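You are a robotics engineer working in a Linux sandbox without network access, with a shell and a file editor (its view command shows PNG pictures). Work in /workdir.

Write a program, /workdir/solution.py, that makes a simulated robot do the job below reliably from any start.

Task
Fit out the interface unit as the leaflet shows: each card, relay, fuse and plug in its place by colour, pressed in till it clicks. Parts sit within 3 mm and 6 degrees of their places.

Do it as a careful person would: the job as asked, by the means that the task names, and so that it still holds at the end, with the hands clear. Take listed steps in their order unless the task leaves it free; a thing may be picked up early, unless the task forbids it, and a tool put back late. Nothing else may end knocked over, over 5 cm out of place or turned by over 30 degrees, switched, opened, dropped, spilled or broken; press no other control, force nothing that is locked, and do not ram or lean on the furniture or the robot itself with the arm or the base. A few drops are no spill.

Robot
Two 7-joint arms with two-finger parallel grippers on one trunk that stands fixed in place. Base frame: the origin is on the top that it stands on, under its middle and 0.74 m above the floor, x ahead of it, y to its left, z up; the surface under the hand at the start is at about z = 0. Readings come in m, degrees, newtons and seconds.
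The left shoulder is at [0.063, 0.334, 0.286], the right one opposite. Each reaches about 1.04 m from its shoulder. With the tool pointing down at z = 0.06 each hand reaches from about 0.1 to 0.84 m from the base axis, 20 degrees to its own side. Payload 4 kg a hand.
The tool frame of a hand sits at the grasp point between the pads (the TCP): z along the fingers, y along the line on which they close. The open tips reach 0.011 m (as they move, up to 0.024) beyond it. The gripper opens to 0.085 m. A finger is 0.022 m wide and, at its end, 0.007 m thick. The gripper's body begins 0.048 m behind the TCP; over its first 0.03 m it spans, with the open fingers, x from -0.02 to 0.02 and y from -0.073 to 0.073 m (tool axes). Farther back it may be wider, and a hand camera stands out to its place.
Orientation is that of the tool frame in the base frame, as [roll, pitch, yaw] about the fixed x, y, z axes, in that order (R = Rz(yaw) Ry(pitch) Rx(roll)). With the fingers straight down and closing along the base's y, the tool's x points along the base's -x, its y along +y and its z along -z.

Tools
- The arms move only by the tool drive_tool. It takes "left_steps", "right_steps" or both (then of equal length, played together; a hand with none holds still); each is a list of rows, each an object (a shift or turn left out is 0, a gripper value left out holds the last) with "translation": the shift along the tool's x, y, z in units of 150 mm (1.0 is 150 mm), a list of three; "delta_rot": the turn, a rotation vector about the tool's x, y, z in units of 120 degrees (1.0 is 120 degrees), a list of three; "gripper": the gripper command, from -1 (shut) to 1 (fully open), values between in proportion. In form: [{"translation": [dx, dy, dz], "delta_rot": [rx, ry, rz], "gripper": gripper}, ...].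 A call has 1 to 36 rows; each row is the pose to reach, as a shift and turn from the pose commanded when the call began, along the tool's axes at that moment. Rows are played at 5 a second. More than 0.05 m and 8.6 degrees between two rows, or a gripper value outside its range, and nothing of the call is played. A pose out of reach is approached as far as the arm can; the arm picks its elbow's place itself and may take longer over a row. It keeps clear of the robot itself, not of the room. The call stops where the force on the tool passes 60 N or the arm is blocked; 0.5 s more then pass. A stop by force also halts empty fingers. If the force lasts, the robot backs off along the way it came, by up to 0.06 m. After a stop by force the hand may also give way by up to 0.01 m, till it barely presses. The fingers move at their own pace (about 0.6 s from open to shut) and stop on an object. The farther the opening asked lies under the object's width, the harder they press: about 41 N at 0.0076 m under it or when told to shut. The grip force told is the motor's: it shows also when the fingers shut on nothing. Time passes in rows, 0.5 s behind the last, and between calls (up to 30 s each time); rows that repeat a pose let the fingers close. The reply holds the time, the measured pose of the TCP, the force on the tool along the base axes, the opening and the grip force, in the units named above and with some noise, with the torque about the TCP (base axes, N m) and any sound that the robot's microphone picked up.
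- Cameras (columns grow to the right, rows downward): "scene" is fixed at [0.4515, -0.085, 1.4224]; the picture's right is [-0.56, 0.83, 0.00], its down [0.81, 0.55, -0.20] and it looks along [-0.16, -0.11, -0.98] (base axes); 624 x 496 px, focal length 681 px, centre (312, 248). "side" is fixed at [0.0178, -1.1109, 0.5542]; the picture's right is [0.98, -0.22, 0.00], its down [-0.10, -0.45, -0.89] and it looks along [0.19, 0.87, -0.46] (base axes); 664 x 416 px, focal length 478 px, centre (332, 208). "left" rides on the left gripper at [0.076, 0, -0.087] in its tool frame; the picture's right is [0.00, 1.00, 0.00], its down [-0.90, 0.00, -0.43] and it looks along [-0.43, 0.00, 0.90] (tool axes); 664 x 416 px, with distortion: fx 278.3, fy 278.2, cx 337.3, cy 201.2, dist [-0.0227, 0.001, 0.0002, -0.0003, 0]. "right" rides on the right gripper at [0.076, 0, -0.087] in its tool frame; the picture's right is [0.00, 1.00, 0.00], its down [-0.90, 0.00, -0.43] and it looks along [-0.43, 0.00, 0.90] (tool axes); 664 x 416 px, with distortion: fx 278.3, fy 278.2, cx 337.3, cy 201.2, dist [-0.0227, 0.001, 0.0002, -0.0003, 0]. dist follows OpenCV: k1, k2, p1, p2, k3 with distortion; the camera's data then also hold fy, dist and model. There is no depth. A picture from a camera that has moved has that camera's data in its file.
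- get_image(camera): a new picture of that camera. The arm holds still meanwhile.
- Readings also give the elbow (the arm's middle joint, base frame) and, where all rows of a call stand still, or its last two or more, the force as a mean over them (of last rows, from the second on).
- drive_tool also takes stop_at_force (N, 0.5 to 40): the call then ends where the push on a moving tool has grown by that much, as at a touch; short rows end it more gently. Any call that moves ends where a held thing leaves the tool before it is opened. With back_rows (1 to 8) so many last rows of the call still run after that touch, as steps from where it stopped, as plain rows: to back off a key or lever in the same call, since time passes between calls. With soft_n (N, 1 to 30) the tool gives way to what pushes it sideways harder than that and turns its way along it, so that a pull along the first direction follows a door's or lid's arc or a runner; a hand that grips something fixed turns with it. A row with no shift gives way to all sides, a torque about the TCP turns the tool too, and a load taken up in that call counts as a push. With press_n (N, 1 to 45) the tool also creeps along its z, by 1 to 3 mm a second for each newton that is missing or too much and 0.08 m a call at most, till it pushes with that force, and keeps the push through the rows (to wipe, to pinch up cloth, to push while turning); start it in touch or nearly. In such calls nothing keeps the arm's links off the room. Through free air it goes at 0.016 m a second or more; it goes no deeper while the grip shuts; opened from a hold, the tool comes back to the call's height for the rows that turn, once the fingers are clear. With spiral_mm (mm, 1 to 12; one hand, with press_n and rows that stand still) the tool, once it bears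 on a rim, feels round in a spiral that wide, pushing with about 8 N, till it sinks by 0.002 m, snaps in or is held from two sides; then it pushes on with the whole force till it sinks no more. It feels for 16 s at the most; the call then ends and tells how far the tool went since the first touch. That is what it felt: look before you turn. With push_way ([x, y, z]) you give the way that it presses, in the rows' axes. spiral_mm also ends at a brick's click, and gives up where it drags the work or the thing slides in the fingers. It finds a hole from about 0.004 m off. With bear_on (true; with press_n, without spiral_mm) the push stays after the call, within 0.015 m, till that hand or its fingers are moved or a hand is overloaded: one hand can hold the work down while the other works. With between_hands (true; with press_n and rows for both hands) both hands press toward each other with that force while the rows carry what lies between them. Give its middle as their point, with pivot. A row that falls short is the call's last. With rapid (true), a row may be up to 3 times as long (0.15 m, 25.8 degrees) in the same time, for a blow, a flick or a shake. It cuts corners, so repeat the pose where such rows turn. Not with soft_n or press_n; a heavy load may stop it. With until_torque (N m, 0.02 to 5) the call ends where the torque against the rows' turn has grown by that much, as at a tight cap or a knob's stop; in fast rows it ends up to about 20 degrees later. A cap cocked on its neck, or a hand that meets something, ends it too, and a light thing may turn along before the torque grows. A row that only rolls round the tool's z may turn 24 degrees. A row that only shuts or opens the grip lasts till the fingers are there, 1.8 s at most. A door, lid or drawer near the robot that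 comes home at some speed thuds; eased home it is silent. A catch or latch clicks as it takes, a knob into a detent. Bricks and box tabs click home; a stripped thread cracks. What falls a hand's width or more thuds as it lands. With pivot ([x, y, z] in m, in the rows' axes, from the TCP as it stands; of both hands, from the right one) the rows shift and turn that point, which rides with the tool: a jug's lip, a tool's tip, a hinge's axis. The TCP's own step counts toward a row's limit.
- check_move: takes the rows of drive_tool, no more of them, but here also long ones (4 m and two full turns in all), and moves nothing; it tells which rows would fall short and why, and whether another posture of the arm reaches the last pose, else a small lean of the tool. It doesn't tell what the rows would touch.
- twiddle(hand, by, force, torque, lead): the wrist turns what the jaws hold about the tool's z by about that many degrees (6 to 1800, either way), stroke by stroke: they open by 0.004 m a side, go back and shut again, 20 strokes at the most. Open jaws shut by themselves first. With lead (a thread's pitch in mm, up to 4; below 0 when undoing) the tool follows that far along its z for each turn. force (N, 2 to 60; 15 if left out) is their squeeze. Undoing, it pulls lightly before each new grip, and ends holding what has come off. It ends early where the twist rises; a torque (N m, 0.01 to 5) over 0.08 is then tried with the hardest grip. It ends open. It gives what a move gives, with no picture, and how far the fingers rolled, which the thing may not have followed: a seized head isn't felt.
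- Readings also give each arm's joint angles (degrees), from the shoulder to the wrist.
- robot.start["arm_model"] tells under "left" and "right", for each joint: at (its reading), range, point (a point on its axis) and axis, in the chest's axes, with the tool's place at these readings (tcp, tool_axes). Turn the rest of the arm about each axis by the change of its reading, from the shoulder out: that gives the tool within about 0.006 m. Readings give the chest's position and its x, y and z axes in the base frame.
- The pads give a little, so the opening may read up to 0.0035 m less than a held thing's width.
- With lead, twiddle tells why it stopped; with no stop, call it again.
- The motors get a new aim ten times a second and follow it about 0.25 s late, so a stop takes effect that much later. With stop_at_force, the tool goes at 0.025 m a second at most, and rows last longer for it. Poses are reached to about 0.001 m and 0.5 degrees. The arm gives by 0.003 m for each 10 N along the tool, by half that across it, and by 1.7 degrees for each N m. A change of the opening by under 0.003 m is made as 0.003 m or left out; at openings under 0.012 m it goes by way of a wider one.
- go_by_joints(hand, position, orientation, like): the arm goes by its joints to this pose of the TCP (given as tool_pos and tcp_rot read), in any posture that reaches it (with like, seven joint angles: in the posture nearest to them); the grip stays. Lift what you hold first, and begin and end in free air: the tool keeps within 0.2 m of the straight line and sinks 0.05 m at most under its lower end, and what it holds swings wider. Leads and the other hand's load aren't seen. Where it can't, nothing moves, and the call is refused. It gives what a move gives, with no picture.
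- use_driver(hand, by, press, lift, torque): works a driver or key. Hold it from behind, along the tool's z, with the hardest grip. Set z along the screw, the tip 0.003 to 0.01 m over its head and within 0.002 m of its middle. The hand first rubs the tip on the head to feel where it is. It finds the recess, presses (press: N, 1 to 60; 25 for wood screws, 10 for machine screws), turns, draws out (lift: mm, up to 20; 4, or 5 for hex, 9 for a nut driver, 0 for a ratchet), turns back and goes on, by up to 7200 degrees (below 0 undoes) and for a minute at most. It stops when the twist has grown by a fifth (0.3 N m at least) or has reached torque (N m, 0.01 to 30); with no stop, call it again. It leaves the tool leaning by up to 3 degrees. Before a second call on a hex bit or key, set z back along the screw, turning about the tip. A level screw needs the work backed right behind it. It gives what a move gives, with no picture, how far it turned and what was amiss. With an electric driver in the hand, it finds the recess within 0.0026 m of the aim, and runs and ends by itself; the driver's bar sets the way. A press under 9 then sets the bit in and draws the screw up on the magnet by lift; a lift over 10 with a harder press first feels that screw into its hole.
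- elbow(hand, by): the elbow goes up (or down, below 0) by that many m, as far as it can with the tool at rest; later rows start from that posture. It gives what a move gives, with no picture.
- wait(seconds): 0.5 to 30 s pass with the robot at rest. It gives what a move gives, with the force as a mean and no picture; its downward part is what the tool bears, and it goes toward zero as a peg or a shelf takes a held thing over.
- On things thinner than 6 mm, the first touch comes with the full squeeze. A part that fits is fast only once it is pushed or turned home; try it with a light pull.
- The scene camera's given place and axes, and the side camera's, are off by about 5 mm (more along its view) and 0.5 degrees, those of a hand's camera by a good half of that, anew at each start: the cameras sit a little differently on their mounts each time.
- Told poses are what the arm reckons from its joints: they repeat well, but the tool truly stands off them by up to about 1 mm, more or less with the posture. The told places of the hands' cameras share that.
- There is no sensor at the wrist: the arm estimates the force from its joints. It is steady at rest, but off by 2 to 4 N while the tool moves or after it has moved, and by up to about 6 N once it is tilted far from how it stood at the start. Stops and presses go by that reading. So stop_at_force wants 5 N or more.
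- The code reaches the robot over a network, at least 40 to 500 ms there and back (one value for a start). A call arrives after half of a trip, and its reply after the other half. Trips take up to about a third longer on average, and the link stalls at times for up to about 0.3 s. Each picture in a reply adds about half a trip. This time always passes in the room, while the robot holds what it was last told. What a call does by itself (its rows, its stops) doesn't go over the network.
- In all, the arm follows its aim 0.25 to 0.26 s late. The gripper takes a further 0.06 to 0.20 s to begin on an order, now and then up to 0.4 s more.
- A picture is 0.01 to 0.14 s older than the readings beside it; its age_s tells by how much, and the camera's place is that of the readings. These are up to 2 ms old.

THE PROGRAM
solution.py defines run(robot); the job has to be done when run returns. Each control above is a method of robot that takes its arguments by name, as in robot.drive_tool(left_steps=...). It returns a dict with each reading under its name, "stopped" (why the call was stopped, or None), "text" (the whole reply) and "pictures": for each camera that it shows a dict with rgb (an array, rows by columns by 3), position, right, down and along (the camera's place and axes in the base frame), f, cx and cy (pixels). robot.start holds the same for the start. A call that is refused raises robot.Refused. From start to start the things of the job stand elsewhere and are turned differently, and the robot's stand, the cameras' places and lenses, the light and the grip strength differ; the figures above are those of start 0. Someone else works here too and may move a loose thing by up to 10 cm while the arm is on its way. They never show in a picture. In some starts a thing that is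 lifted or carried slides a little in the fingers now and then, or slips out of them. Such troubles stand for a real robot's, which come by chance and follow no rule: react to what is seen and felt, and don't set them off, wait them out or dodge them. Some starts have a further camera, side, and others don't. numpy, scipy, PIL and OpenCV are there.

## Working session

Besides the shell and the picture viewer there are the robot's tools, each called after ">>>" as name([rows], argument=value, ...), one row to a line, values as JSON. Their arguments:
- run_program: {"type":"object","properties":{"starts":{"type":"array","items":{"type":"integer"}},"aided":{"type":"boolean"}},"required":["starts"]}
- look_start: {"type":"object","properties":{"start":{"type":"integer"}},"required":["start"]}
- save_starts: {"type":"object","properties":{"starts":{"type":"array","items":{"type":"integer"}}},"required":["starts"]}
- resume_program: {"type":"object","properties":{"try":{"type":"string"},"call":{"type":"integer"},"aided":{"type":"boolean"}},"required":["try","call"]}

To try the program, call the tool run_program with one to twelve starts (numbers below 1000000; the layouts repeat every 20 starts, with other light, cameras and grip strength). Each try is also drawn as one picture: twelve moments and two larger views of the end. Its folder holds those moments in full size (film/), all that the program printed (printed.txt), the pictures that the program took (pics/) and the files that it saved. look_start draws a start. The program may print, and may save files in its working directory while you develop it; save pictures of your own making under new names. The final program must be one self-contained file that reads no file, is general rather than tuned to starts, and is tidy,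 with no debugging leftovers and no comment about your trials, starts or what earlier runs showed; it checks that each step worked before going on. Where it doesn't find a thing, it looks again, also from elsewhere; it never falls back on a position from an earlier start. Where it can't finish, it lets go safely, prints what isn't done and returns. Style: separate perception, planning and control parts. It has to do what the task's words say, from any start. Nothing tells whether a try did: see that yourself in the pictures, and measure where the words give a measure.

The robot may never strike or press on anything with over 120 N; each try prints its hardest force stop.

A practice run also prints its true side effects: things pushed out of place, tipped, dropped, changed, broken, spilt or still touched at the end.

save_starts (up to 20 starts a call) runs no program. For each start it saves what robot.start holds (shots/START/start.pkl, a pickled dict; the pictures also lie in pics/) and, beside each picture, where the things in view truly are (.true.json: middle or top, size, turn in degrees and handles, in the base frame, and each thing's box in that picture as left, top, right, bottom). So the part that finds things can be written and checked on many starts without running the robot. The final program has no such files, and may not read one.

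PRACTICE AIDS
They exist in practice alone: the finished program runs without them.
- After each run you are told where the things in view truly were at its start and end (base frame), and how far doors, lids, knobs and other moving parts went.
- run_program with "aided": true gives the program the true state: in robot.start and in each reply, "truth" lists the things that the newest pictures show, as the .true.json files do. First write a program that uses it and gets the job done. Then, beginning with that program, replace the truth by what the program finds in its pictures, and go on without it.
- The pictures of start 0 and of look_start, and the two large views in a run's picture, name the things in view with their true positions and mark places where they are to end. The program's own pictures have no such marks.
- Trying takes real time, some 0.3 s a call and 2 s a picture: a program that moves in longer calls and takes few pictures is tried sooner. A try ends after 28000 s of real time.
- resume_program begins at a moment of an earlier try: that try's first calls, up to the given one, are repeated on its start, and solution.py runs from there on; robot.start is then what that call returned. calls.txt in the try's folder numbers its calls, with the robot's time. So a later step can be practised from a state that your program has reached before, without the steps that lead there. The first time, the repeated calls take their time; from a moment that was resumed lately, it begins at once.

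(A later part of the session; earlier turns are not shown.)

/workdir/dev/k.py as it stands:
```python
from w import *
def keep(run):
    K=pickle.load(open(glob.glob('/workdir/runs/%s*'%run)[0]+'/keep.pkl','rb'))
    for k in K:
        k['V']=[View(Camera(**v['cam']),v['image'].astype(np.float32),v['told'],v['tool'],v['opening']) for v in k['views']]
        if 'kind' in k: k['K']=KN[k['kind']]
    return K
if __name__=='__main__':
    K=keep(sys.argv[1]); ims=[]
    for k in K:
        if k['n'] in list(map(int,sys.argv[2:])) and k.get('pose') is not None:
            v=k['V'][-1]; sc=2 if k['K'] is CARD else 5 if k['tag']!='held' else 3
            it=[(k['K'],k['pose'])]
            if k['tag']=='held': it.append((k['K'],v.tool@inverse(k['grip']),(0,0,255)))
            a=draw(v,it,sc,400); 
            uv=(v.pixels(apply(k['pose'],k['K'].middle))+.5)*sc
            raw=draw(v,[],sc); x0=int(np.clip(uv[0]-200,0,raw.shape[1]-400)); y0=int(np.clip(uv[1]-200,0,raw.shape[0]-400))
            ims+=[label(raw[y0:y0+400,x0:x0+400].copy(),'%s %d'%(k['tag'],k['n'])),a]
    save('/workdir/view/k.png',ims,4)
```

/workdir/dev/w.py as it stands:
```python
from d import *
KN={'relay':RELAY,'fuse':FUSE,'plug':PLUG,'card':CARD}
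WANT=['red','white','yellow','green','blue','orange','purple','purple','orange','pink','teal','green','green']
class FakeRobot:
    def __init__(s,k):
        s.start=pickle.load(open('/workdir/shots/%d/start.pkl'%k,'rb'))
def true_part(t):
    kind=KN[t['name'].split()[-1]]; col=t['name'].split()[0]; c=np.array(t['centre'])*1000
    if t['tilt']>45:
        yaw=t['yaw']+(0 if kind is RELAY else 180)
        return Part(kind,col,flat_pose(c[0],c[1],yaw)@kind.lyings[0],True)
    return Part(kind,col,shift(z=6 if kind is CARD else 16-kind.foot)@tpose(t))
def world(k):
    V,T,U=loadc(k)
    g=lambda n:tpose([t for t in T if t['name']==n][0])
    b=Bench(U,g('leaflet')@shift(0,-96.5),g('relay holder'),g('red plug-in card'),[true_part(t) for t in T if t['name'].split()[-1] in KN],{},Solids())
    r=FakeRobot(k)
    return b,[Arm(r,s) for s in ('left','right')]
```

```bash
cd /workdir && python3 dev/k.py 053_start266 539 562 601 624 651 686 && for s in 265 267 268 269 270; do echo == $s; grep -E "INJECT|>>>|STRAY|STAGED" runs/053_start$s/log.txt | cut -c1-150 | uniq -f3 | head -40; done
```

```text
== 265
 207.9 #90 >>> Setback: the white card has slipped out of the fingers.
 356.2 #156 INJECT yellow card h 5.0 [319.8 205.9 146.7]
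 358.7 #158 >>> Setback: the yellow card has slipped out of the fingers.
 441.1 #192 == socket 2 yellow card STRAY left  cost 1.2 grip 1.0 w 30 tilt 0/0 cam-0.0 [319.5 210.2] cpu 94
 616.8 #277 INJECT orange relay h -1.8 [353.7  81.7  62. ]
 620.7 #280 >>> Setback: the orange relay has slipped out of the fingers.
 709.6 #314 == socket 5 orange relay STRAY left  cost 3.0 grip 1.9 w 28 tilt 46/45 cam+0.7 [353.7  98.3] cpu 138
 839.1 #374 INJECT purple relay h 5.4 [354.2  -0.1  61.5]
 841.7 #376 >>> Setback: the purple relay has slipped out of the fingers.
 906.4 #400 == socket 7 purple relay STRAY left  cost 0.1 grip 0.1 w 28 tilt 0/0 cam+0.0 [353.8  18.3] cpu 171
1038.9 #445 >>> Setback: the fingers did not close properly on the orange relay.
1180.3 #508 INJECT pink fuse h 7.4 [279.8 100.8  56.5]
1182.8 #510 >>> Setback: the pink fuse has slipped out of the fingers.
1266.8 #544 == socket 9 pink fuse STRAY left STAGED cost 7.3 grip 2.2 w 30 tilt 7/7 cam-0.1 [579.4 212.8] cpu 241
1376.3 #591 INJECT teal fuse h 4.9 [275.8  58.4  56.3]
1378.9 #593 >>> Setback: the teal fuse has slipped out of the fingers.
1434.2 #612 == socket 10 teal fuse STRAY right  cost 0.2 grip 0.2 w 11 tilt 0/0 cam-0.0 [279.8  58.2] cpu 271
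1597.0 #655 >>> Setback: the teal fuse does not click into its socket.
1672.8 #685 == socket 10 teal fuse STRAY left  cost 0.3 grip 0.2 w 11 tilt 0/0 cam+0.0 [279.8  58.2] cpu 299
1875.8 #735 >>> Setback: the teal fuse does not click into its socket.
1939.7 #759 == socket 10 teal fuse STRAY left  cost 0.7 grip 0.5 w 11 tilt 15/15 cam-0.3 [279.8  58.2] cpu 326
2116.6 #806 >>> Setback: the teal fuse does not click into its socket.
2203.3 #832 == socket 10 teal fuse STRAY left  cost 0.8 grip 0.5 w 11 tilt 15/15 cam+0.3 [279.8  58.2] cpu 355
2295.9 #854 >>> Setback: the teal fuse does not show in the fingers as it should.
2360.4 #879 == socket 10 teal fuse STRAY right  cost 0.2 grip 0.2 w 11 tilt 0/0 cam+0.0 [279.8  58.2] cpu 381
2572.2 #933 >>> Setback: the teal fuse does not click into its socket.
2810.6 #1069 == socket 12 teal fuse STRAY left  cost 1.2 grip 1.0 w 11 tilt 29/30 cam-0.5 [279.8  58.2] cpu 417
2947.1 #1106 >>> Setback: the teal fuse does not show in the fingers as it should.
3230.6 #1261 >>> Done: every part has clicked in and shows in its place.
== 267
 235.4 #92 >>> Setback: the white card has slipped out of the fingers.
1088.5 #389 >>> Setback: no white card can be found.
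4338.2 #1526 INJECT green card h 5.0 [ 320.1 -117.8  146.1]
4341.0 #1528 >>> Setback: the green card has slipped out of the fingers.
5293.9 #1870 == socket 2 green card STRAY right  cost 1.1 grip 1.0 w 30 tilt 0/0 cam+0.0 [ 320.5 -115.6] cpu 1590
5467.9 #1955 INJECT purple relay h -1.8 [ 354.  -241.8   73.8]
5470.8 #1957 >>> Setback: the purple relay has slipped out of the fingers.
5670.5 #2021 == socket 5 purple relay STRAY left STAGED cost 10.3 grip 0.3 w 21 tilt 12/25 cam+0.4 [580.8   7.1] cpu 1694
5778.2 #2063 == socket 6 purple relay loose right STAGED cost 10.1 grip 0.1 w 21 tilt 0/0 cam-0.0 [501.1 107.3] cpu 1702
5807.2 #2076 == socket 6 purple relay loose right STAGED cost 5.0 grip 1.7 w 28 tilt 45/45 cam-0.7 [432.1  88.5] cpu 1705
5865.6 #2106 INJECT purple relay h 5.4 [ 354.2 -298.    61.4]
5868.3 #2108 >>> Setback: the purple relay has slipped out of the fingers.
6168.1 #2213 == socket 6 purple relay STRAY right STAGED cost 10.2 grip 0.3 w 21 tilt 16/20 cam+0.3 [580.8   7.1] cpu 1825
6204.5 #2227 == socket 6 purple relay loose right STAGED cost 4.7 grip 1.7 w 28 tilt 55/35 cam-0.6 [440.3 156.5] cpu 1828
6280.9 #2268 == socket 7 orange relay loose right STAGED cost 3.7 grip 0.3 w 28 tilt 0/0 cam-0.0 [ 578.2 -663.9] cpu 1832
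6363.1 #2305 == socket 8 pink fuse loose right STAGED cost 8.7 grip 2.2 w 30 tilt 3/3 cam-0.1 [ 243.2 -652.1] cpu 1836
6504.3 #2378 INJECT green plug h 7.4 [ 287.  -282.    56.6]
6507.5 #2380 >>> Setback: the green plug has slipped out of the fingers.
6656.9 #2430 == socket 10 green plug STRAY left STAGED cost 7.6 grip 3.1 w 27 tilt 18/25 cam-0.4 [468.1  75.3] cpu 1906
6820.8 #2513 == socket 12 white card STRAY left  cost 1.6 grip 1.5 w 30 tilt 24/0 cam+0.0 [320.7 -64.8] cpu 1913
6845.9 #2525 INJECT white card h 28.1 [320.5 -65.5 145.6]
6849.1 #2527 >>> Setback: the white card has slipped out of the fingers.
6916.2 #2549 == socket 12 white card STRAY right  cost 1.1 grip 1.0 w 30 tilt 0/0 cam+0.0 [320.7 -64.8] cpu 1937
7236.8 #2736 >>> Done: every part has clicked in and shows in its place.
== 268
 320.1 #121 INJECT yellow card h 5.0 [319.8 -92.8 148.1]
 323.2 #123 >>> Setback: the yellow card has slipped out of the fingers.
 488.9 #182 == socket 2 yellow card STRAY right  cost 1.1 grip 1.0 w 30 tilt 0/0 cam+0.0 [320.7 -90.1] cpu 91
 673.4 #266 INJECT orange relay h -1.8 [ 353.8 -202.7   75.1]
 677.0 #268 >>> Setback: the orange relay has slipped out of the fingers.
 843.5 #319 >>> Setback: no orange relay can be reached.
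1601.7 #548 INJECT purple relay h 5.4 [ 354.1 -282.7   75.6]
1604.9 #550 >>> Setback: the purple relay has slipped out of the fingers.
1796.5 #613 == socket 6 purple relay STRAY right  cost 1.6 grip 0.4 w 28 tilt 20/20 cam-0.3 [ 354.2 -282.2] cpu 461
1848.9 #638 >>> Setback: no orange relay can be reached.
2606.0 #866 == socket 7 pink fuse loose right STAGED cost 11.1 grip 2.2 w 30 tilt 3/3 cam-0.1 [ 247.3 -665.7] cpu 703
2656.7 #881 == socket 7 pink fuse loose right STAGED cost 11.1 grip 2.4 w 30 tilt 8/8 cam-0.1 [ 147.5 -585.4] cpu 717
2689.9 #893 == socket 7 pink fuse loose right STAGED cost 11.3 grip 2.4 w 30 tilt 8/8 cam+0.1 [ 155.2 -651.6] cpu 728
2728.9 #905 == socket 7 pink fuse loose right STAGED cost 6.8 grip 4.2 w 30 tilt 37/50 cam+0.8 [441.3 127.6] cpu 750
2815.0 #929 >>> Setback: the pink fuse is not where it was.
3048.1 #1004 == socket 7 pink fuse loose left STAGED cost 6.7 grip 4.1 w 30 tilt 32/55 cam+0.8 [561.1  47.3] cpu 819
3125.2 #1027 >>> Setback: the pink fuse is not where it was.
3324.9 #1100 == socket 7 pink fuse loose left STAGED cost 10.9 grip 2.2 w 30 tilt 3/3 cam+0.1 [492.9 -38.7] cpu 881
3356.4 #1109 >>> Setback: the pink fuse has slipped out of the fingers.
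3588.4 #1187 == socket 7 pink fuse loose right STAGED cost 6.8 grip 4.2 w 30 tilt 47/40 cam-0.6 [381.5 187.8] cpu 959
3710.2 #1229 >>> Setback: the pink fuse does not show in the fingers as it should.
3991.4 #1320 >>> Setback: the pink fuse has given way in the fingers.
4197.3 #1397 == socket 7 pink fuse STRAY right STAGED cost 6.6 grip 1.9 w 11 tilt 41/50 cam+0.8 [327.4  79.9] cpu 1061
4286.8 #1433 INJECT pink fuse h 7.4 [ 262.8 -201.5   52.1]
4291.6 #1436 >>> Setback: the pink fuse has slipped out of the fingers.
4463.6 #1494 == socket 7 pink fuse STRAY left  cost 4.9 grip 2.4 w 11 tilt 55/55 cam-0.8 [ 280.4 -202. ] cpu 1112
4593.9 #1533 >>> Setback: the pink fuse does not show in the fingers as it should.
4786.9 #1593 == socket 7 pink fuse STRAY left  cost 4.6 grip 2.3 w 11 tilt 55/55 cam+0.8 [ 280.4 -202. ] cpu 1163
4992.1 #1647 >>> Setback: the pink fuse does not click into its socket.
5262.3 #1750 INJECT green plug h 4.9 [ 286.8 -282.5   57. ]
5265.4 #1752 >>> Setback: the green plug has slipped out of the fingers.
5453.8 #1816 == socket 8 green plug STRAY left STAGED cost 12.2 grip 4.3 w 27 tilt 26/25 cam+0.4 [520.7 -92.6] cpu 1270
5570.8 #1861 == socket 9 green plug loose left STAGED cost 7.8 grip 3.9 w 27 tilt 55/35 cam-0.6 [433.3  80.7] cpu 1277
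5737.0 #1942 >>> Setback: no orange relay can be reached.
6452.0 #2155 == socket 10 orange relay STRAY right STAGED cost 11.3 grip 2.7 w 28 tilt 30/20 cam-0.3 [520.9 -32.6] cpu 1514
6561.7 #2199 == socket 11 pink fuse STRAY left  cost 1.8 grip 1.7 w 30 tilt 16/15 cam-0.3 [ 280.4 -202. ] cpu 1521
6584.3 #2206 >>> Setback: the pink fuse is not where it was.
6702.3 #2251 == socket 11 pink fuse STRAY left STAGED cost 11.2 grip 2.7 w 30 tilt 6/12 cam-0.2 [132.7 -97.8] cpu 1571
6756.8 #2264 >>> Setback: the pink fuse has slipped out of the fingers.
7001.1 #2332 == socket 11 pink fuse loose left STAGED cost 5.4 grip 4.3 w 30 tilt 47/40 cam+0.6 [521.3 107.4] cpu 1702
== 269
 282.4 #122 INJECT yellow card h 5.0 [320.5 206.  145.7]
 285.1 #124 >>> Setback: the yellow card has slipped out of the fingers.
 432.9 #179 == socket 2 yellow card STRAY right  cost 1.1 grip 1.0 w 30 tilt 1/0 cam-0.0 [320.6 209.3] cpu 92
 551.6 #245 INJECT blue card h 2.6 [319.7 153.9 146.1]
 554.2 #247 >>> Setback: the blue card has slipped out of the fingers.
 691.2 #290 == socket 4 blue card STRAY left  cost 1.1 grip 1.0 w 30 tilt 0/0 cam-0.0 [320.5 158.5] cpu 148
 804.8 #351 INJECT purple relay h 5.4 [354.5  57.2  72.5]
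 807.4 #353 >>> Setback: the purple relay has slipped out of the fingers.
 964.3 #405 == socket 6 purple relay STRAY right STAGED cost 10.3 grip 0.3 w 21 tilt 15/20 cam+0.3 [180.7 267.6] cpu 227
1068.9 #448 == socket 7 purple relay loose right STAGED cost 10.1 grip 0.2 w 21 tilt 10/10 cam+0.2 [140.5 187.7] cpu 243
1105.8 #462 == socket 7 purple relay loose right STAGED cost 5.4 grip 1.7 w 28 tilt 45/45 cam-0.7 [121.3 118.7] cpu 258
1299.2 #544 INJECT pink fuse h 7.4 [278.9  75.9  53.4]
1302.0 #546 >>> Setback: the pink fuse has slipped out of the fingers.
1406.7 #583 >>> Setback: no pink fuse can be reached.
1949.8 #747 INJECT green plug h 4.9 [277.7  18.   55.6]
1952.9 #749 >>> Setback: the green plug has slipped out of the fingers.
2056.9 #788 == socket 10 green plug STRAY left  cost 0.5 grip 0.4 w 15 tilt 0/0 cam+0.0 [280.2  17.4] cpu 566
2163.1 #820 >>> Setback: the green plug has given way in the fingers.
2283.1 #865 == socket 10 green plug STRAY left  cost 1.0 grip 0.9 w 15 tilt 14/15 cam-0.3 [280.2  17.4] cpu 607
2452.6 #912 >>> Setback: the green plug does not click into its socket.
2530.2 #944 == socket 10 green plug STRAY left  cost 1.1 grip 0.9 w 15 tilt 14/15 cam+0.3 [280.2  17.4] cpu 629
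2760.6 #997 >>> Setback: the green plug does not click into its socket.
2887.0 #1045 == socket 10 green plug STRAY left  cost 1.1 grip 1.1 w 27 tilt 0/0 cam+0.0 [280.2  17.4] cpu 673
2907.7 #1048 >>> Setback: the green plug is not where it was.
3013.5 #1084 == socket 10 green plug STRAY left  cost 1.1 grip 1.1 w 27 tilt 0/0 cam-0.0 [280.2  17.4] cpu 708
3165.2 #1175 == socket 11 green plug loose left STAGED cost 6.6 grip 1.5 w 27 tilt 10/10 cam+0.2 [ 432.  -105.9] cpu 714
3335.6 #1270 >>> Setback: no pink fuse can be reached.
3785.3 #1408 >>> Not done: the pink fuse for place 10 is not fitted.
== 270
 298.5 #126 INJECT yellow card h 5.0 [320.4 206.2 144.8]
 301.0 #128 >>> Setback: the yellow card has slipped out of the fingers.
 446.7 #187 == socket 2 yellow card STRAY left  cost 1.2 grip 1.0 w 30 tilt 0/0 cam+0.0 [320. 210.] cpu 96
 606.3 #275 INJECT orange relay h -1.8 [354.3  79.9  60.8]
 610.0 #278 >>> Setback: the orange relay has slipped out of the fingers.
 754.3 #334 >>> Setback: no orange relay can be reached.
1733.2 #681 INJECT purple relay h 5.4 [354.   18.3  72.6]
1736.2 #683 >>> Setback: the purple relay has slipped out of the fingers.
2085.6 #801 == socket 6 purple relay STRAY left STAGED cost 10.3 grip 0.3 w 21 tilt 12/25 cam+0.4 [ 580.3 -291.9] cpu 679
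2122.0 #814 == socket 6 purple relay loose right STAGED cost 4.5 grip 1.7 w 28 tilt 45/45 cam-0.7 [ 411.3 -371. ] cpu 683
2218.4 #861 >>> Setback: no orange relay can be reached.
3581.0 #1330 == socket 7 pink fuse loose right STAGED cost 11.9 grip 4.2 w 30 tilt 38/38 cam-0.6 [ 188.2 -138.2] cpu 1210
3614.0 #1343 == socket 7 pink fuse loose right STAGED cost 11.3 grip 2.8 w 30 tilt 13/13 cam-0.2 [188.2 -58.2] cpu 1224
3644.0 #1355 == socket 7 pink fuse loose right STAGED cost 11.1 grip 2.1 w 30 tilt 2/2 cam+0.0 [168.1  61.7] cpu 1238
3675.6 #1368 == socket 7 pink fuse loose left STAGED cost 11.1 grip 2.2 w 30 tilt 3/3 cam-0.1 [ 168.3 -198.3] cpu 1243
3710.6 #1383 == socket 7 pink fuse loose left STAGED cost 11.3 grip 2.8 w 30 tilt 13/13 cam+0.2 [ 288.3 -338.2] cpu 1257
3751.9 #1396 >>> Setback: the pink fuse cannot be turned to suit its socket.
3860.1 #1438 == socket 7 pink fuse loose right STAGED cost 6.3 grip 4.1 w 30 tilt 57/30 cam-0.5 [ 400.3 -352. ] cpu 1305
3997.9 #1479 >>> Setback: the pink fuse does not show in the fingers as it should.
4392.9 #1626 INJECT pink fuse h 7.4 [256.8  98.   54. ]
4396.2 #1628 >>> Setback: the pink fuse has slipped out of the fingers.
4552.3 #1693 == socket 7 pink fuse STRAY right STAGED cost 4.8 grip 1.2 w 11 tilt 45/15 cam+0.3 [180.  283.9] cpu 1471
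4654.7 #1734 >>> Setback: the pink fuse does not show in the fingers as it should.
4929.1 #1843 >>> Setback: the pink fuse does not click into its socket.
5203.3 #1972 INJECT green plug h 4.9 [281.7  17.7  56.9]
5205.8 #1974 >>> Setback: the green plug has slipped out of the fingers.
5312.3 #2012 == socket 9 green plug STRAY left  cost 0.5 grip 0.5 w 15 tilt 1/0 cam-0.0 [280.1  18. ] cpu 1603
5356.2 #2035 == socket 10 green plug loose left STAGED cost 6.4 grip 1.5 w 27 tilt 10/10 cam-0.2 [ 427.3 -204.1] cpu 1607
5477.6 #2109 == socket 11 orange relay STRAY left STAGED cost 11.0 grip 2.4 w 44 tilt 5/5 cam-0.1 [ 159.3 -123.1] cpu 1621
5583.6 #2164 == socket 12 orange relay loose right STAGED cost 5.3 grip 3.1 w 44 tilt 40/50 cam+0.8 [ 582.3 -291.9] cpu 1628
5825.9 #2315 >>> Done: every part has clicked in and shows in its place.
```

View /workdir/view/k.png

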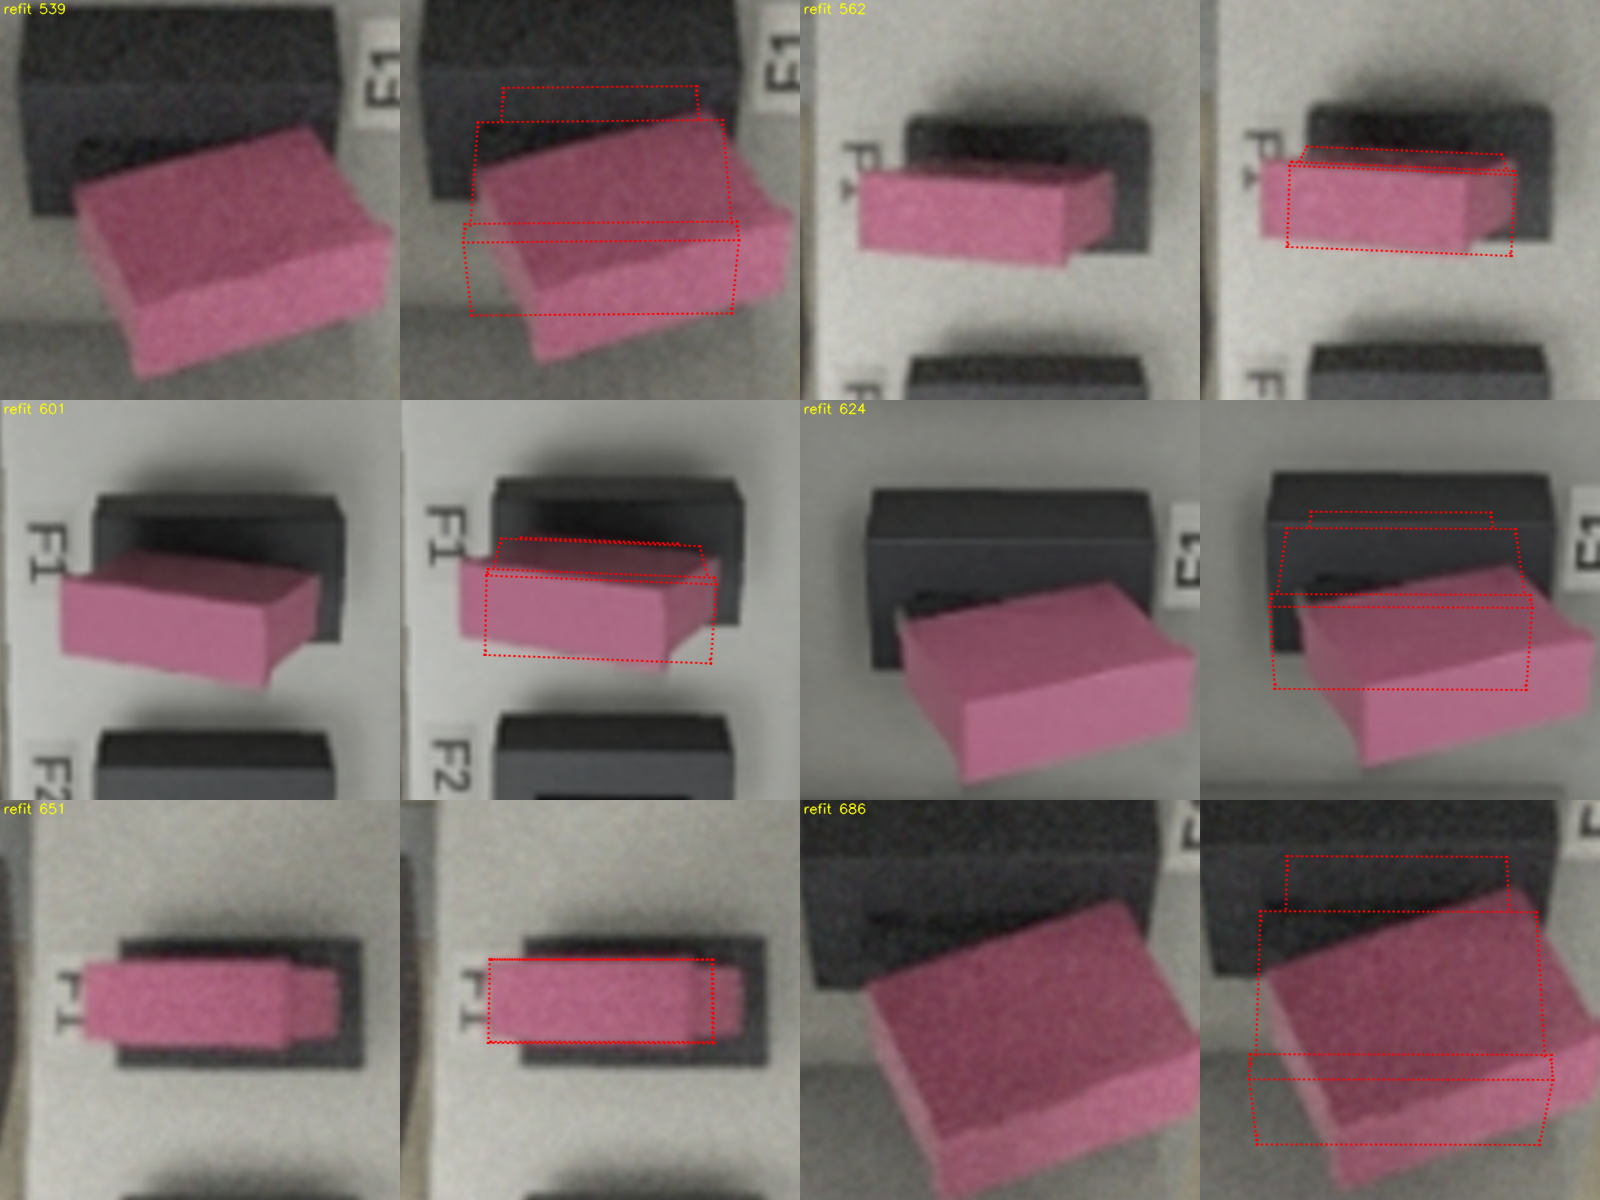

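```bash
cd /workdir && awk '{split($2,a,"#"); if (a[2]>=78 && a[2]<=135) print}' runs/053_start265/log.txt | cut -c1-200; echo; awk '{split($2,a,"#"); if (a[2]>=78 && a[2]<=200) print}' runs/053_start267/log.txt | cut -c1-200
```

```text
 193.1 #80   press 26.0  [-0.1 -0.6 -3. ] z 160.5 F [-4.7, 1.0, 25.2] w 0.0 None 
 194.4 #81   move short [-0.3 -0.5  8.7] ang 0.1
 195.2 #82 == socket 1 white card  left  cost 1.2 grip 1.0 w 30 tilt 1/0 cam+0.0 [319.4 235.6] cpu 40
 199.2 #85 refit white card sup 0.68 agr 0.86 seen 0.78 moved [ 1.3 -1.4  0.  -0.   0.  -0.2] truth None
 206.3 #89    drive_tool heard None stopped in row 8 (left hand): the held thing left the tool; the commanded pose is now the measured one
 207.9 #90 >>> Setback: the white card has slipped out of the fingers.
 236.4 #103 locate (array([478.7, -95.9]), np.float64(-89.2))
 236.4 #103 locate (array([429.3, 426.6]), np.float64(-86.5))
 236.4 #103 locate (array([ 222.6, -176.8]), np.float64(-75.8))
 246.7 #105 rack -86 [('yellow', -87), ('blue', -87), ('green', -87), ('white', -87)]
 253.9 #108 holder -76 ['purple relay', 'green plug', 'teal fuse', 'green plug', 'pink fuse']
 253.9 #108 spots ('orange',) 5 [ 370 -323   12] [ 397 -200   12]
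 261.2 #112 identify orange relay 2 [ 370.5 -323.7] ['0.61/0.97', '0.24/0.91'] None
 270.1 #116 identify orange relay 2 [ 397.2 -200.6] ['0.57/0.96', '0.25/0.88'] None
 270.1 #116 spots ('purple',) 9 [ 388 -116   12]
 277.2 #119 identify purple relay 2 [ 388.1 -116.6] ['0.57/0.93', '0.33/0.84', '0.26/0.78'] None
 277.2 #119 SURVEYED missing []
 277.2 #119 == socket 1 white card  left  cost 1.3 grip 1.0 w 30 tilt 2/0 cam-0.0 [319.4 235.6] cpu 63
 288.4 #123 refit white card sup 0.69 agr 0.85 seen 0.78 moved [-0.1 -2.1 -0.1  0.  -0.   0.1] truth None
 298.5 #129 held white card sup 0.67 agr 0.69 seen 0.83 moved [ 0.1 -0.2  0.2 -0.1 -0.   0.3] truth None
 298.5 #129  sight [0.5 0.  0.1]
 307.6 #133   press 18.0  [ 0.5  0.1 -6.9] z 148.4 F [-0.9, 5.7, 17.7] w 30.0 None 
 310.2 #134   press 36.0  [ 0.5 -0.1 -4.6] z 143.8 F [-4.1, 4.9, 33.9] w 30.0 snap 

 217.7 #82   press 26.0  [ 0.3  0.6 -2.6] z 160.8 F [-5.5, -4.8, 25.8] w 0.0 None 
 219.1 #83   move short [ 0.2  0.9 11.8] ang 0.2
 220.0 #84 == socket 1 white card  right  cost 1.3 grip 1.0 w 30 tilt 1/0 cam-0.0 [320.7 -64.8] cpu 38
 225.6 #87 refit white card sup 0.67 agr 0.74 seen 0.78 moved [ 0.2 -1.5 -0.  -0.  -0.   0.3] truth None
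 233.8 #91    drive_tool heard None stopped in row 10 (right hand): the held thing left the tool; the commanded pose is now the measured one
 235.4 #92 >>> Setback: the white card has slipped out of the fingers.
 268.6 #104 locate (array([ 497.5, -316.1]), np.float64(-93.2))
 268.6 #104 locate (array([203.6, 122.3]), np.float64(-115.1))
 268.6 #104 locate (array([ 270. , -460.7]), np.float64(-119.5))
 280.7 #106 rack -115 [('yellow', -115), ('blue', -115), ('green', -115)]
 290.3 #110 holder -120 ['purple relay', 'orange relay', 'green plug', 'teal fuse', 'green plug']
 290.3 #110 spots ('green',) 5 [101 144  12]
 306.0 #117 identify white card 2 [101.2 144.3] [] []
 323.8 #121 identify white card 3 [101.2 144.3] [] []
 323.8 #121 stray white card 3 [101.2 144.3  12. ] [] []
 323.8 #121 spots ('orange',) 8 [ 438 -561   12] [ 426 -528   12] [ 450 -594   12]
 339.1 #127 identify orange relay 2 [ 438.4 -561.5] ['0.70/0.97', '0.34/0.88'] None
 339.1 #127 spots ('purple',) 10 [ 414 -390   12] [ 426 -423   12]
 350.0 #132 identify purple relay 2 [ 414.8 -390.5] ['0.69/0.91', '0.19/0.80'] None
 350.0 #132 spots ('pink',) 12 [ 201 -614   12] [ 354 -450   12] [ 336 -483   12] [ 315 -516   12]
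 361.6 #136 identify pink fuse 2 [ 201.2 -614.9] ['0.71/0.92', '0.22/0.76'] None
 374.4 #141 spots ('green',) 14 [  58 -122   12] [ 70 -86  12] [158  96 118] [  46 -155   12]
 392.0 #145 identify white card 2 [  58.5 -122.6] [] []
 399.9 #148 identify white card 3 [  58.5 -122.6] [] []
 399.9 #148 stray white card 3 [  58.5 -122.6   12. ] [] []
 415.5 #154 identify white card 2 [ 70.6 -86.6] [] []
 423.1 #157 identify white card 3 [ 70.6 -86.6] [] []
 423.1 #157 stray white card 3 [ 70.6 -86.6  12. ] [] []
 431.5 #161 identify white card 2 [158.1  96.2] [] []
 438.0 #164 identify white card 3 [158.1  96.2] [] []
 438.0 #164 stray white card 3 [158.1  96.2 118.6] [] []
 443.6 #166 identify white card 2 [  46.4 -155.5] [] []
 453.2 #171 identify white card 3 [  46.4 -155.5] [] []
 453.2 #171 stray white card 3 [  46.4 -155.5   12. ] [] []
 472.2 #181 locate (array([ 498.1, -317.4]), np.float64(-93.3))
 472.2 #181 locate (array([203.7, 122.5]), np.float64(-115.0))
 472.2 #181 locate (array([ 270. , -460.5]), np.float64(-119.6))
 493.1 #183 rack -115 [('yellow', -115), ('blue', -115), ('green', -115)]
 497.9 #185 holder -120 ['purple relay', 'orange relay', 'green plug', 'teal fuse', 'green plug']
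 497.9 #185 spots ('green',) 9 [88 21 12] [121   9  12] [58 42 12] [101 144  12]
 511.4 #190 identify white card 2 [88.9 21.4] [] []
 516.2 #192 identify white card 3 [88.9 21.4] [] []
 516.2 #192 stray white card 3 [88.9 21.4 12. ] [] []
 527.3 #196 identify white card 2 [121.9   9.3] [] []
 535.5 #199 identify white card 3 [121.9   9.3] [] []
 535.5 #199 stray white card 3 [121.9   9.3  12. ] [] []
```

```bash
cd /workdir && awk '{split($2,a,"#"); if (a[2]>=585 && a[2]<=740) print}' runs/053_start265/log.txt | grep -v locate | cut -c1-200; echo; awk '{split($2,a,"#"); if (a[2]>=745 && a[2]<=870) print}' runs/053_start269/log.txt | grep -v locate| cut -c1-200
```

```text
1373.4 #589 held teal fuse sup 0.66 agr 0.97 seen 0.57 moved [-0.2 -0.1 -0.1  0.   0.  -0. ] truth None
1373.4 #589  sight [-0.3 -0.1  0.2]
1376.3 #591 INJECT teal fuse h 4.9 [275.8  58.4  56.3]
1378.9 #593 >>> Setback: the teal fuse has slipped out of the fingers.
1425.9 #608 holder -76 ['green plug', 'green plug']
1425.9 #608 spots ('teal',) 5
1434.2 #612 SURVEYED missing []
1434.2 #612 == socket 10 teal fuse STRAY right  cost 0.2 grip 0.2 w 11 tilt 0/0 cam-0.0 [279.8  58.2] cpu 271
1453.0 #615 refit teal fuse sup 0.60 agr 0.99 seen 0.98 moved [-0.2 -5.   0.   0.   0.   0.7] truth None
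1460.2 #621 held teal fuse sup 0.30 agr 0.88 seen 0.58 moved [-0.1 -0.4 -0.   0.  -0.  -0. ] truth None
1460.2 #621  sight [ 0.1 -0.2  0.3]
1466.6 #625   press 18.0  [ 0.   0.4 -4.1] z 64.4 F [-2.6, -4.4, 18.3] w 10.9 None 
1483.4 #626   press 36.0 3 [-2.5 -1.9 -0.9] z 63.5 F [1.0, -0.7, 10.4] w 10.9 None 
1500.2 #627   press 36.0 3 [0.2 0.2 0.1] z 63.6 F [-5.0, -2.0, 8.7] w 10.9 None 
1516.9 #628   press 36.0 5 [-0.2  2.2 -0.4] z 63.2 F [-3.7, -11.8, 10.8] w 10.9 None 
1517.7 #629   move short [ 1.7 -1.7  3.2] ang 1.1
1519.5 #630   move short [-3.3 -3.9 -0.6] ang 1.0
1520.4 #632 held teal fuse sup 0.22 agr 0.85 seen 0.59 moved [ 0.1 -0.2  3.1  0.   0.  -0. ] truth None
1520.4 #632  sight [-0.1  0.1  0.3]
1526.6 #636   press 18.0  [0.2 0.3 0. ] z 71.2 F [-3.6, -4.1, 17.7] w 10.9 None 
1533.5 #637   press 36.0 3 [-4.   1.6 -7.9] z 63.3 F [-0.2, -1.5, 2.6] w 10.9 None : it sank and bears again, or is held from two sides; the commanded pose is now 
1536.0 #638   press 36.0  [0.3 0.  0. ] z 63.3 F [-4.5, -10.0, 36.9] w 10.9 None 
1552.8 #639   press 36.0 3 [ 1.9 -3.2  0.2] z 63.5 F [1.6, -2.4, 8.4] w 10.9 None 
1555.4 #640   press 36.0  [-0.3  0.7 -0.3] z 63.2 F [-2.1, -9.2, 35.7] w 10.9 None 
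1556.4 #641   move short [ 1.3 -2.7  4.2] ang 0.9
1558.2 #642   move short [-0.6  2.5 13.2] ang 0.9
1559.1 #644 held teal fuse sup 0.30 agr 0.87 seen 0.58 moved [ 0.1  0.4  0.1 -0.   0.   0. ] truth None
1559.1 #644  sight [-0.1  0.   0.3]
1565.4 #648   press 18.0  [ 0.7  0.6 -0.3] z 70.7 F [-2.9, -3.4, 18.5] w 10.9 None 
1571.2 #649   press 36.0 3 [-1.9 -3.4 -7.7] z 63.0 F [-0.5, 0.6, 0.6] w 10.9 None : it sank and bears again, or is held from two sides; the commanded pose is now 
1573.8 #650   press 36.0  [ 0.2  1.  -0.1] z 62.9 F [-4.5, -8.2, 37.1] w 10.9 None 
1590.5 #651   press 36.0 3 [-1.8 -3.4  0.2] z 63.1 F [0.7, 6.7, 8.8] w 10.9 None 
1593.1 #652   press 36.0  [ 0.2  0.2 -0.1] z 63.0 F [-3.3, 0.3, 35.9] w 10.9 None 
1594.3 #653   move short [0.4 1.3 4.8] ang 0.7
1596.1 #654   move short [ 1.4  4.  14.5] ang 1.3
1597.0 #655 >>> Setback: the teal fuse does not click into its socket.
1602.0 #657    drive_tool heard None stopped in row 15 (right hand): the force on the tool changed by as much as was asked; the commanded pose now lies on the row's line, as far
1602.0 #657   move short [ 0.6 -0.1 -3.2] ang 0.2
1602.7 #658   move short [ 0.6 -0.1 -3.2] ang 0.2
1606.2 #659   press 12 3 [ 0.7 -1.2 -7. ] z 62.8 F [1.0, 0.5, 1.2] w 10.9 None : it sank and bears again, or is held from two sides; the commanded pose is now 
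1664.9 #681 holder -76 ['green plug', 'green plug']
1664.9 #681 spots ('teal',) 5
1672.8 #685 SURVEYED missing []
1672.8 #685 == socket 10 teal fuse STRAY left  cost 0.3 grip 0.2 w 11 tilt 0/0 cam+0.0 [279.8  58.2] cpu 299
1692.0 #688 refit teal fuse sup 0.57 agr 0.82 seen 0.98 moved [-0.2 -4.7 -0.   0.  -0.  -0.1] truth None
1699.4 #694 held teal fuse sup 0.24 agr 0.94 seen 0.33 moved [-0.1  0.   1.5  0.  -0.  -0. ] truth None
1699.4 #694  sight [-0.1  0.2  0.1]
1705.7 #698   press 18.0  [-0.4 -0.1 -5.8] z 63.7 F [-1.9, 4.3, 16.9] w 10.9 None 
1708.2 #699   press 36.0  [-1.7 -0.2 -2.4] z 61.3 F [-7.9, 4.1, 35.1] w 10.9 None 
1725.0 #700   press 36.0 3 [-2.4  0.1 -0.1] z 61.2 F [1.4, 0.0, 5.5] w 10.9 None 
1727.6 #701   press 36.0  [ 0.2  0.3 -0.1] z 61.1 F [-2.4, 5.2, 35.8] w 10.9 None 
1744.4 #702   press 36.0 3 [-1.2  2.9  0.7] z 61.8 F [-0.3, 9.5, 8.0] w 10.9 None 
1747.0 #703   press 36.0  [ 0.4 -0.9 -0.4] z 61.4 F [-5.1, 12.7, 37.8] w 10.9 None 
1748.0 #704   move short [2.3 0.9 4.2] ang 0.8
1749.8 #705   move short [-2.2  2.9  8.4] ang 1.1
1750.5 #707 held teal fuse sup 0.34 agr 0.74 seen 0.33 moved [ 0.   0.   1.6 -0.   0.   0. ] truth None
1750.5 #707  sight [-0.2 -0.2  0.1]
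1756.5 #711   press 18.0  [-0.2  0.3 -9.4] z 61.5 F [-1.6, 3.9, 18.1] w 10.9 None 
1759.1 #712   press 36.0  [-0.4  0.  -0.4] z 61.1 F [-5.0, 8.2, 36.4] w 10.9 None 
1775.9 #713   press 36.0 3 [-3.6  1.6 -0.2] z 60.9 F [2.1, 2.4, 10.3] w 10.9 None 
1778.5 #714   press 36.0  [ 0.1 -0.1  0. ] z 60.9 F [-0.5, 6.9, 35.4] w 10.9 None 
1795.2 #715   press 36.0 3 [ 1.4 -0.2  0. ] z 60.9 F [6.4, 9.2, 8.2] w 10.9 None 
1797.8 #716   press 36.0  [-0.1 -0.6 -0.1] z 60.8 F [3.7, 14.1, 35.9] w 10.9 None 
1814.6 #717   press 36.0 5 [2.1 1.8 0.6] z 61.4 F [-2.2, 2.0, 6.2] w 10.9 None 
1817.2 #718   press 45.0  [-0.4 -1.1 -1.1] z 60.3 F [-8.2, 6.8, 43.9] w 10.9 None 
1818.2 #719   move short [ 1.8 -0.4  4. ] ang 0.6
1820.0 #720   move short [-3.5  0.4 12.6] ang 0.7
1820.9 #722 held teal fuse sup 0.26 agr 0.87 seen 0.34 moved [ 0.   0.  -1.4  0.   0.  -0. ] truth None
1820.9 #722  sight [-0.   0.   0.1]
1827.1 #726   press 18.0  [ 0.1 -0.6 -2.1] z 67.5 F [-1.6, 1.4, 19.0] w 10.9 None 
1830.8 #727   press 36.0 3 [-2.1  0.2 -7. ] z 60.5 F [1.0, 0.2, 3.0] w 10.9 None  it sank and bears again, or is held from two sides; the commanded pose is now t
1833.3 #728   press 36.0  [ 0.1 -0.4 -0.1] z 60.4 F [-2.6, 5.5, 35.6] w 10.9 None 
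1850.1 #729   press 36.0 3 [-0.6 -0.7  0.3] z 60.7 F [0.2, 9.8, 10.1] w 10.9 None 
1852.7 #730   press 36.0  [ 0.  -0.3 -0.1] z 60.6 F [-1.5, 14.9, 35.5] w 10.9 None 
1869.5 #731   press 36.0 5 [-1.5  2.9  0. ] z 60.6 F [-1.8, -0.9, 8.8] w 10.9 None 
1872.1 #732   press 45.0  [-0.1 -0.7 -0.1] z 60.5 F [-6.1, 4.7, 44.9] w 10.9 None 
1873.1 #733   move short [0.5 1.6 4.7] ang 0.7
1874.8 #734   move short [-1.4 -3.5 12.3] ang 0.8
1875.8 #735 >>> Setback: the teal fuse does not click into its socket.

1946.8 #745 held green plug sup 0.52 agr 0.88 seen 0.78 moved [-0.1  0.6 -0.   0.  -0.   0. ] truth None
1946.8 #745  sight [-0.1 -0.   0.4]
1949.8 #747 INJECT green plug h 4.9 [277.7  18.   55.6]
1952.9 #749 >>> Setback: the green plug has slipped out of the fingers.
2000.7 #764 holder -90 []
2000.7 #764 spots ('pink',) 5
2000.7 #764 spots ('green',) 5 [106  -9  12]
2020.7 #773 identify green plug 2 [106.1  -9.2] ['0.50/0.99', '0.35/0.97', '0.30/0.96'] None
2037.0 #781 spots ('pink',) 7 [295  80  21] [ 267 -120   27] [ 330 -126   27] [ 261 -204   27]
2048.6 #785 identify pink fuse 2 [295.3  80.4] [] []
2056.9 #788 identify pink fuse 3 [295.3  80.4] [] []
2056.9 #788 stray pink fuse 3 [295.3  80.4  21.9] ['0.50/0.81', '0.47/0.82', '0.45/0.84'] (None, 138)
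2056.9 #788 SURVEYED missing []
2056.9 #788 == socket 10 green plug STRAY left  cost 0.5 grip 0.4 w 15 tilt 0/0 cam+0.0 [280.2  17.4] cpu 566
2078.6 #791 refit green plug sup 0.43 agr 0.78 seen 0.94 moved [ 0.   0.3 -0.  -0.   0.   0.5] truth None
2086.3 #797 held green plug sup 0.33 agr 0.85 seen 0.69 moved [ 0.1 -0.3  7.5  0.   0.  -0. ] truth None
2086.3 #797  sight [0.2 0.3 0.3]
2092.5 #801   press 18.0  [  0.5   0.4 -13. ] z 61.6 F [-1.1, 4.6, 18.5] w 14.9 None 
2095.2 #802   press 36.0  [ 0.1  0.  -0.3] z 61.3 F [-3.5, 8.2, 37.0] w 14.9 None 
2112.0 #803   press 36.0 3 [-2.1 -0.4  0.7] z 62.0 F [1.7, 5.6, 8.7] w 14.9 None 
2114.6 #804   press 36.0  [ 0.7  0.1 -1.1] z 60.9 F [-0.9, 11.8, 35.3] w 14.9 None 
2131.4 #805   press 36.0 3 [-1.5  0.5  0.3] z 61.2 F [-1.8, 5.2, 10.3] w 14.9 None 
2134.1 #806   press 36.0  [ 0.6 -0.2 -1. ] z 60.2 F [-3.4, 11.1, 35.6] w 15.1 None 
2135.1 #807   move short [-0.8 -0.1  4.3] ang 0.7
2136.9 #808   move short [-0.2  1.9  9.5] ang 0.6
2137.9 #810 held green plug sup 0.30 agr 0.88 seen 0.68 moved [-0.3  0.2 -0.2 -0.  -0.1 -0. ] truth None
2137.9 #810  sight [0.1 0.6 0.3]
2144.2 #814   press 18.0  [ 0.5 -0.8 -6.7] z 66.8 F [0.4, 5.2, 18.7] w 14.9 None 
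2146.8 #815   press 36.0  [ 2.5 -0.3 -3.7] z 63.1 F [2.1, 8.1, 32.9] w 14.9 None 
2156.8 #816   press 36.0 3 [-3.5  5.3 -6.5] z 56.6 F [2.1, 1.1, 2.6] w 14.9 None  it sank and bears again, or is held from two sides; the commanded pose is now t
2159.4 #817   press 36.0  [-0.1  0.  -0.4] z 56.2 F [-2.6, 7.7, 35.0] w 14.9 None 
2160.4 #818    drive_tool heard snap 
2160.4 #818   move short [-3.1 -1.7  6.8] ang 0.5
2162.3 #819    drive_tool heard pop 
2162.3 #819   move short [3.1 2.4 6.8] ang 0.2
2163.1 #820 >>> Setback: the green plug has given way in the fingers.
2223.4 #842 holder -90 []
2223.4 #842 spots ('pink',) 5
2223.4 #842 spots ('green',) 5 [109 -12  12]
2246.6 #850 identify green plug 2 [109.1 -12.2] ['0.73/0.98', '0.36/0.96', '0.35/0.94'] None
2262.8 #858 spots ('pink',) 7 [295  80  21] [ 270 -108   27] [ 267 -201   27] [ 330 -246   27]
2274.6 #862 identify pink fuse 2 [295.3  80.4] [] []
2283.1 #865 identify pink fuse 3 [295.3  80.4] [] []
2283.1 #865 stray pink fuse 3 [295.3  80.4  21.9] ['0.56/0.82', '0.51/0.78', '0.47/0.78'] (None, 139)
2283.1 #865 SURVEYED missing []
2283.1 #865 == socket 10 green plug STRAY left  cost 1.0 grip 0.9 w 15 tilt 14/15 cam-0.3 [280.2  17.4] cpu 607
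2301.0 #869 refit green plug sup 0.43 agr 0.92 seen 0.91 moved [ 0.6  0.3  0.  -0.   0.   1.2] truth None
```

```bash
cd /workdir && grep -E "stray white|rack -|spots \('green" runs/053_start267/log.txt | cut -c1-170 | grep -vE "\[\] \[\]$" | head -30; grep -B12 "white card STRAY left" runs/053_start267/log.txt | cut -c1-170 | head -30; python3 dev/track.py 053_start267 165 70 70 230 1
```

```text
 117.3 #38 rack -115 [('yellow', -115), ('blue', -115), ('red', -115), ('green', -115), ('white', -115)]
 280.7 #106 rack -115 [('yellow', -115), ('blue', -115), ('green', -115)]
 290.3 #110 spots ('green',) 5 [101 144  12]
 374.4 #141 spots ('green',) 14 [  58 -122   12] [ 70 -86  12] [158  96 118] [  46 -155   12]
 493.1 #183 rack -115 [('yellow', -115), ('blue', -115), ('green', -115)]
 497.9 #185 spots ('green',) 9 [88 21 12] [121   9  12] [58 42 12] [101 144  12]
 657.6 #242 spots ('green',) 28 [ 67 -95  12] [88 24 12] [ 88 -41  12] [100  -8  12]
 823.5 #296 rack -115 [('yellow', -116), ('blue', -115), ('green', -116)]
 831.5 #299 spots ('green',) 13 [85 21 12] [118   9  12] [58 45 12] [101 144  12]
 990.8 #356 spots ('green',) 31 [  58 -125   12] [ 70 -86  12] [ 88 -20  12] [145 -23  12]
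1135.9 #401 rack -115 [('yellow', -115), ('blue', -115), ('green', -115)]
1145.9 #405 spots ('green',) 5 [104 144  12]
1181.8 #416 stray white card 3 [104.2 144.3  12. ] ['0.31/0.57', '0.25/0.37', '0.20/0.35'] (None, 28)
1260.5 #442 spots ('green',) 15 [  55 -128   12] [ 67 -89  12] [  91 -134   12] [158  96 118]
1390.6 #485 rack -115 [('yellow', -115), ('blue', -115), ('green', -115)]
1396.8 #487 spots ('green',) 9 [88 21 12] [124  12  12] [58 42 12] [104 144  12]
1478.2 #516 stray white card 3 [104.2 144.3  12. ] ['0.39/0.61', '0.31/0.52', '0.17/0.42'] (None, 24)
1562.0 #545 spots ('green',) 28 [  61 -107   12] [ 73 -71  12] [88 27 12] [124  21  12]
1738.1 #601 rack -115 [('yellow', -115), ('blue', -115), ('green', -116)]
1745.7 #604 spots ('green',) 13 [85 21 12] [118   9  12] [58 45 12] [101 144  12]
1907.2 #661 spots ('green',) 31 [  58 -128   12] [ 70 -86  12] [ 88 -20  12] [142 -26  12]
2096.4 #714 rack -115 [('yellow', -115), ('blue', -115), ('green', -115)]
2106.1 #718 spots ('green',) 5 [101 147  12]
2140.9 #729 stray white card 3 [101.2 147.3  12. ] ['0.38/0.52', '0.27/0.60', '0.22/0.35'] (None, 21)
2219.8 #755 spots ('green',) 15 [  61 -119   12] [ 73 -74  12] [  49 -152   12] [151  21  12]
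2363.2 #807 rack -115 [('yellow', -115), ('blue', -115), ('green', -115)]
2368.9 #809 spots ('green',) 9 [88 21 12] [124  12  12] [58 42 12] [101 147  12]
2446.6 #837 stray white card 3 [101.2 147.3  12. ] ['0.36/0.61', '0.23/0.50', '0.14/0.32'] (None, 24)
2536.9 #870 spots ('green',) 29 [  58 -128   12] [ 70 -86  12] [94 24 12] [163   3  12]
2693.1 #923 rack -115 [('yellow', -115), ('blue', -115), ('green', -115)]
6760.6 #2480 refit green plug sup 0.71 agr 1.00 seen 1.00 moved [-0.   0.4 -1.4 -0.3 -0.   0. ] truth None
6776.8 #2489 held green plug sup 0.57 agr 0.99 seen 0.77 moved [-0.1 -0.4 -0.1  0.   0.  -0. ] truth None
6776.8 #2489  sight [0.9 0.2 0.3]
6783.5 #2493   press 18.0  [-0.6 -0.6 -5.9] z 56.7 F [-4.9, -5.9, 13.4] w 26.8 None 
6786.1 #2494   press 36.0  [ 0.1  0.4 -6.6] z 50.1 F [0.2, -8.0, 34.3] w 26.8 snap 
6789.7 #2496   move short [-0.8 -1.9 12.2] ang 1.5
6790.7 #2497   top green plug 12 ('left', array([ 280. , -322.1,   68.7]), -60)
6806.3 #2504   press 26.0  [ 0.5 -1.2 -2.2] z 70.1 F [-4.1, 6.4, 26.1] w 0.0 None 
6807.8 #2505   move short [-0.2 -0.3 18.3] ang 0.2
6808.9 #2506   top red card 24 ('left', array([320.7, -39.4, 160.2]), -30)
6818.3 #2511   press 26.0  [-0.3 -0.6 -2.6] z 160.3 F [-3.0, 1.0, 25.4] w 0.0 None 
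6819.7 #2512   move short [ 0.3 -0.7 12.1] ang 0.2
6820.8 #2513 == socket 12 white card STRAY left  cost 1.6 grip 1.5 w 30 tilt 24/0 cam+0.0 [320.7 -64.8] cpu 1913
431
```

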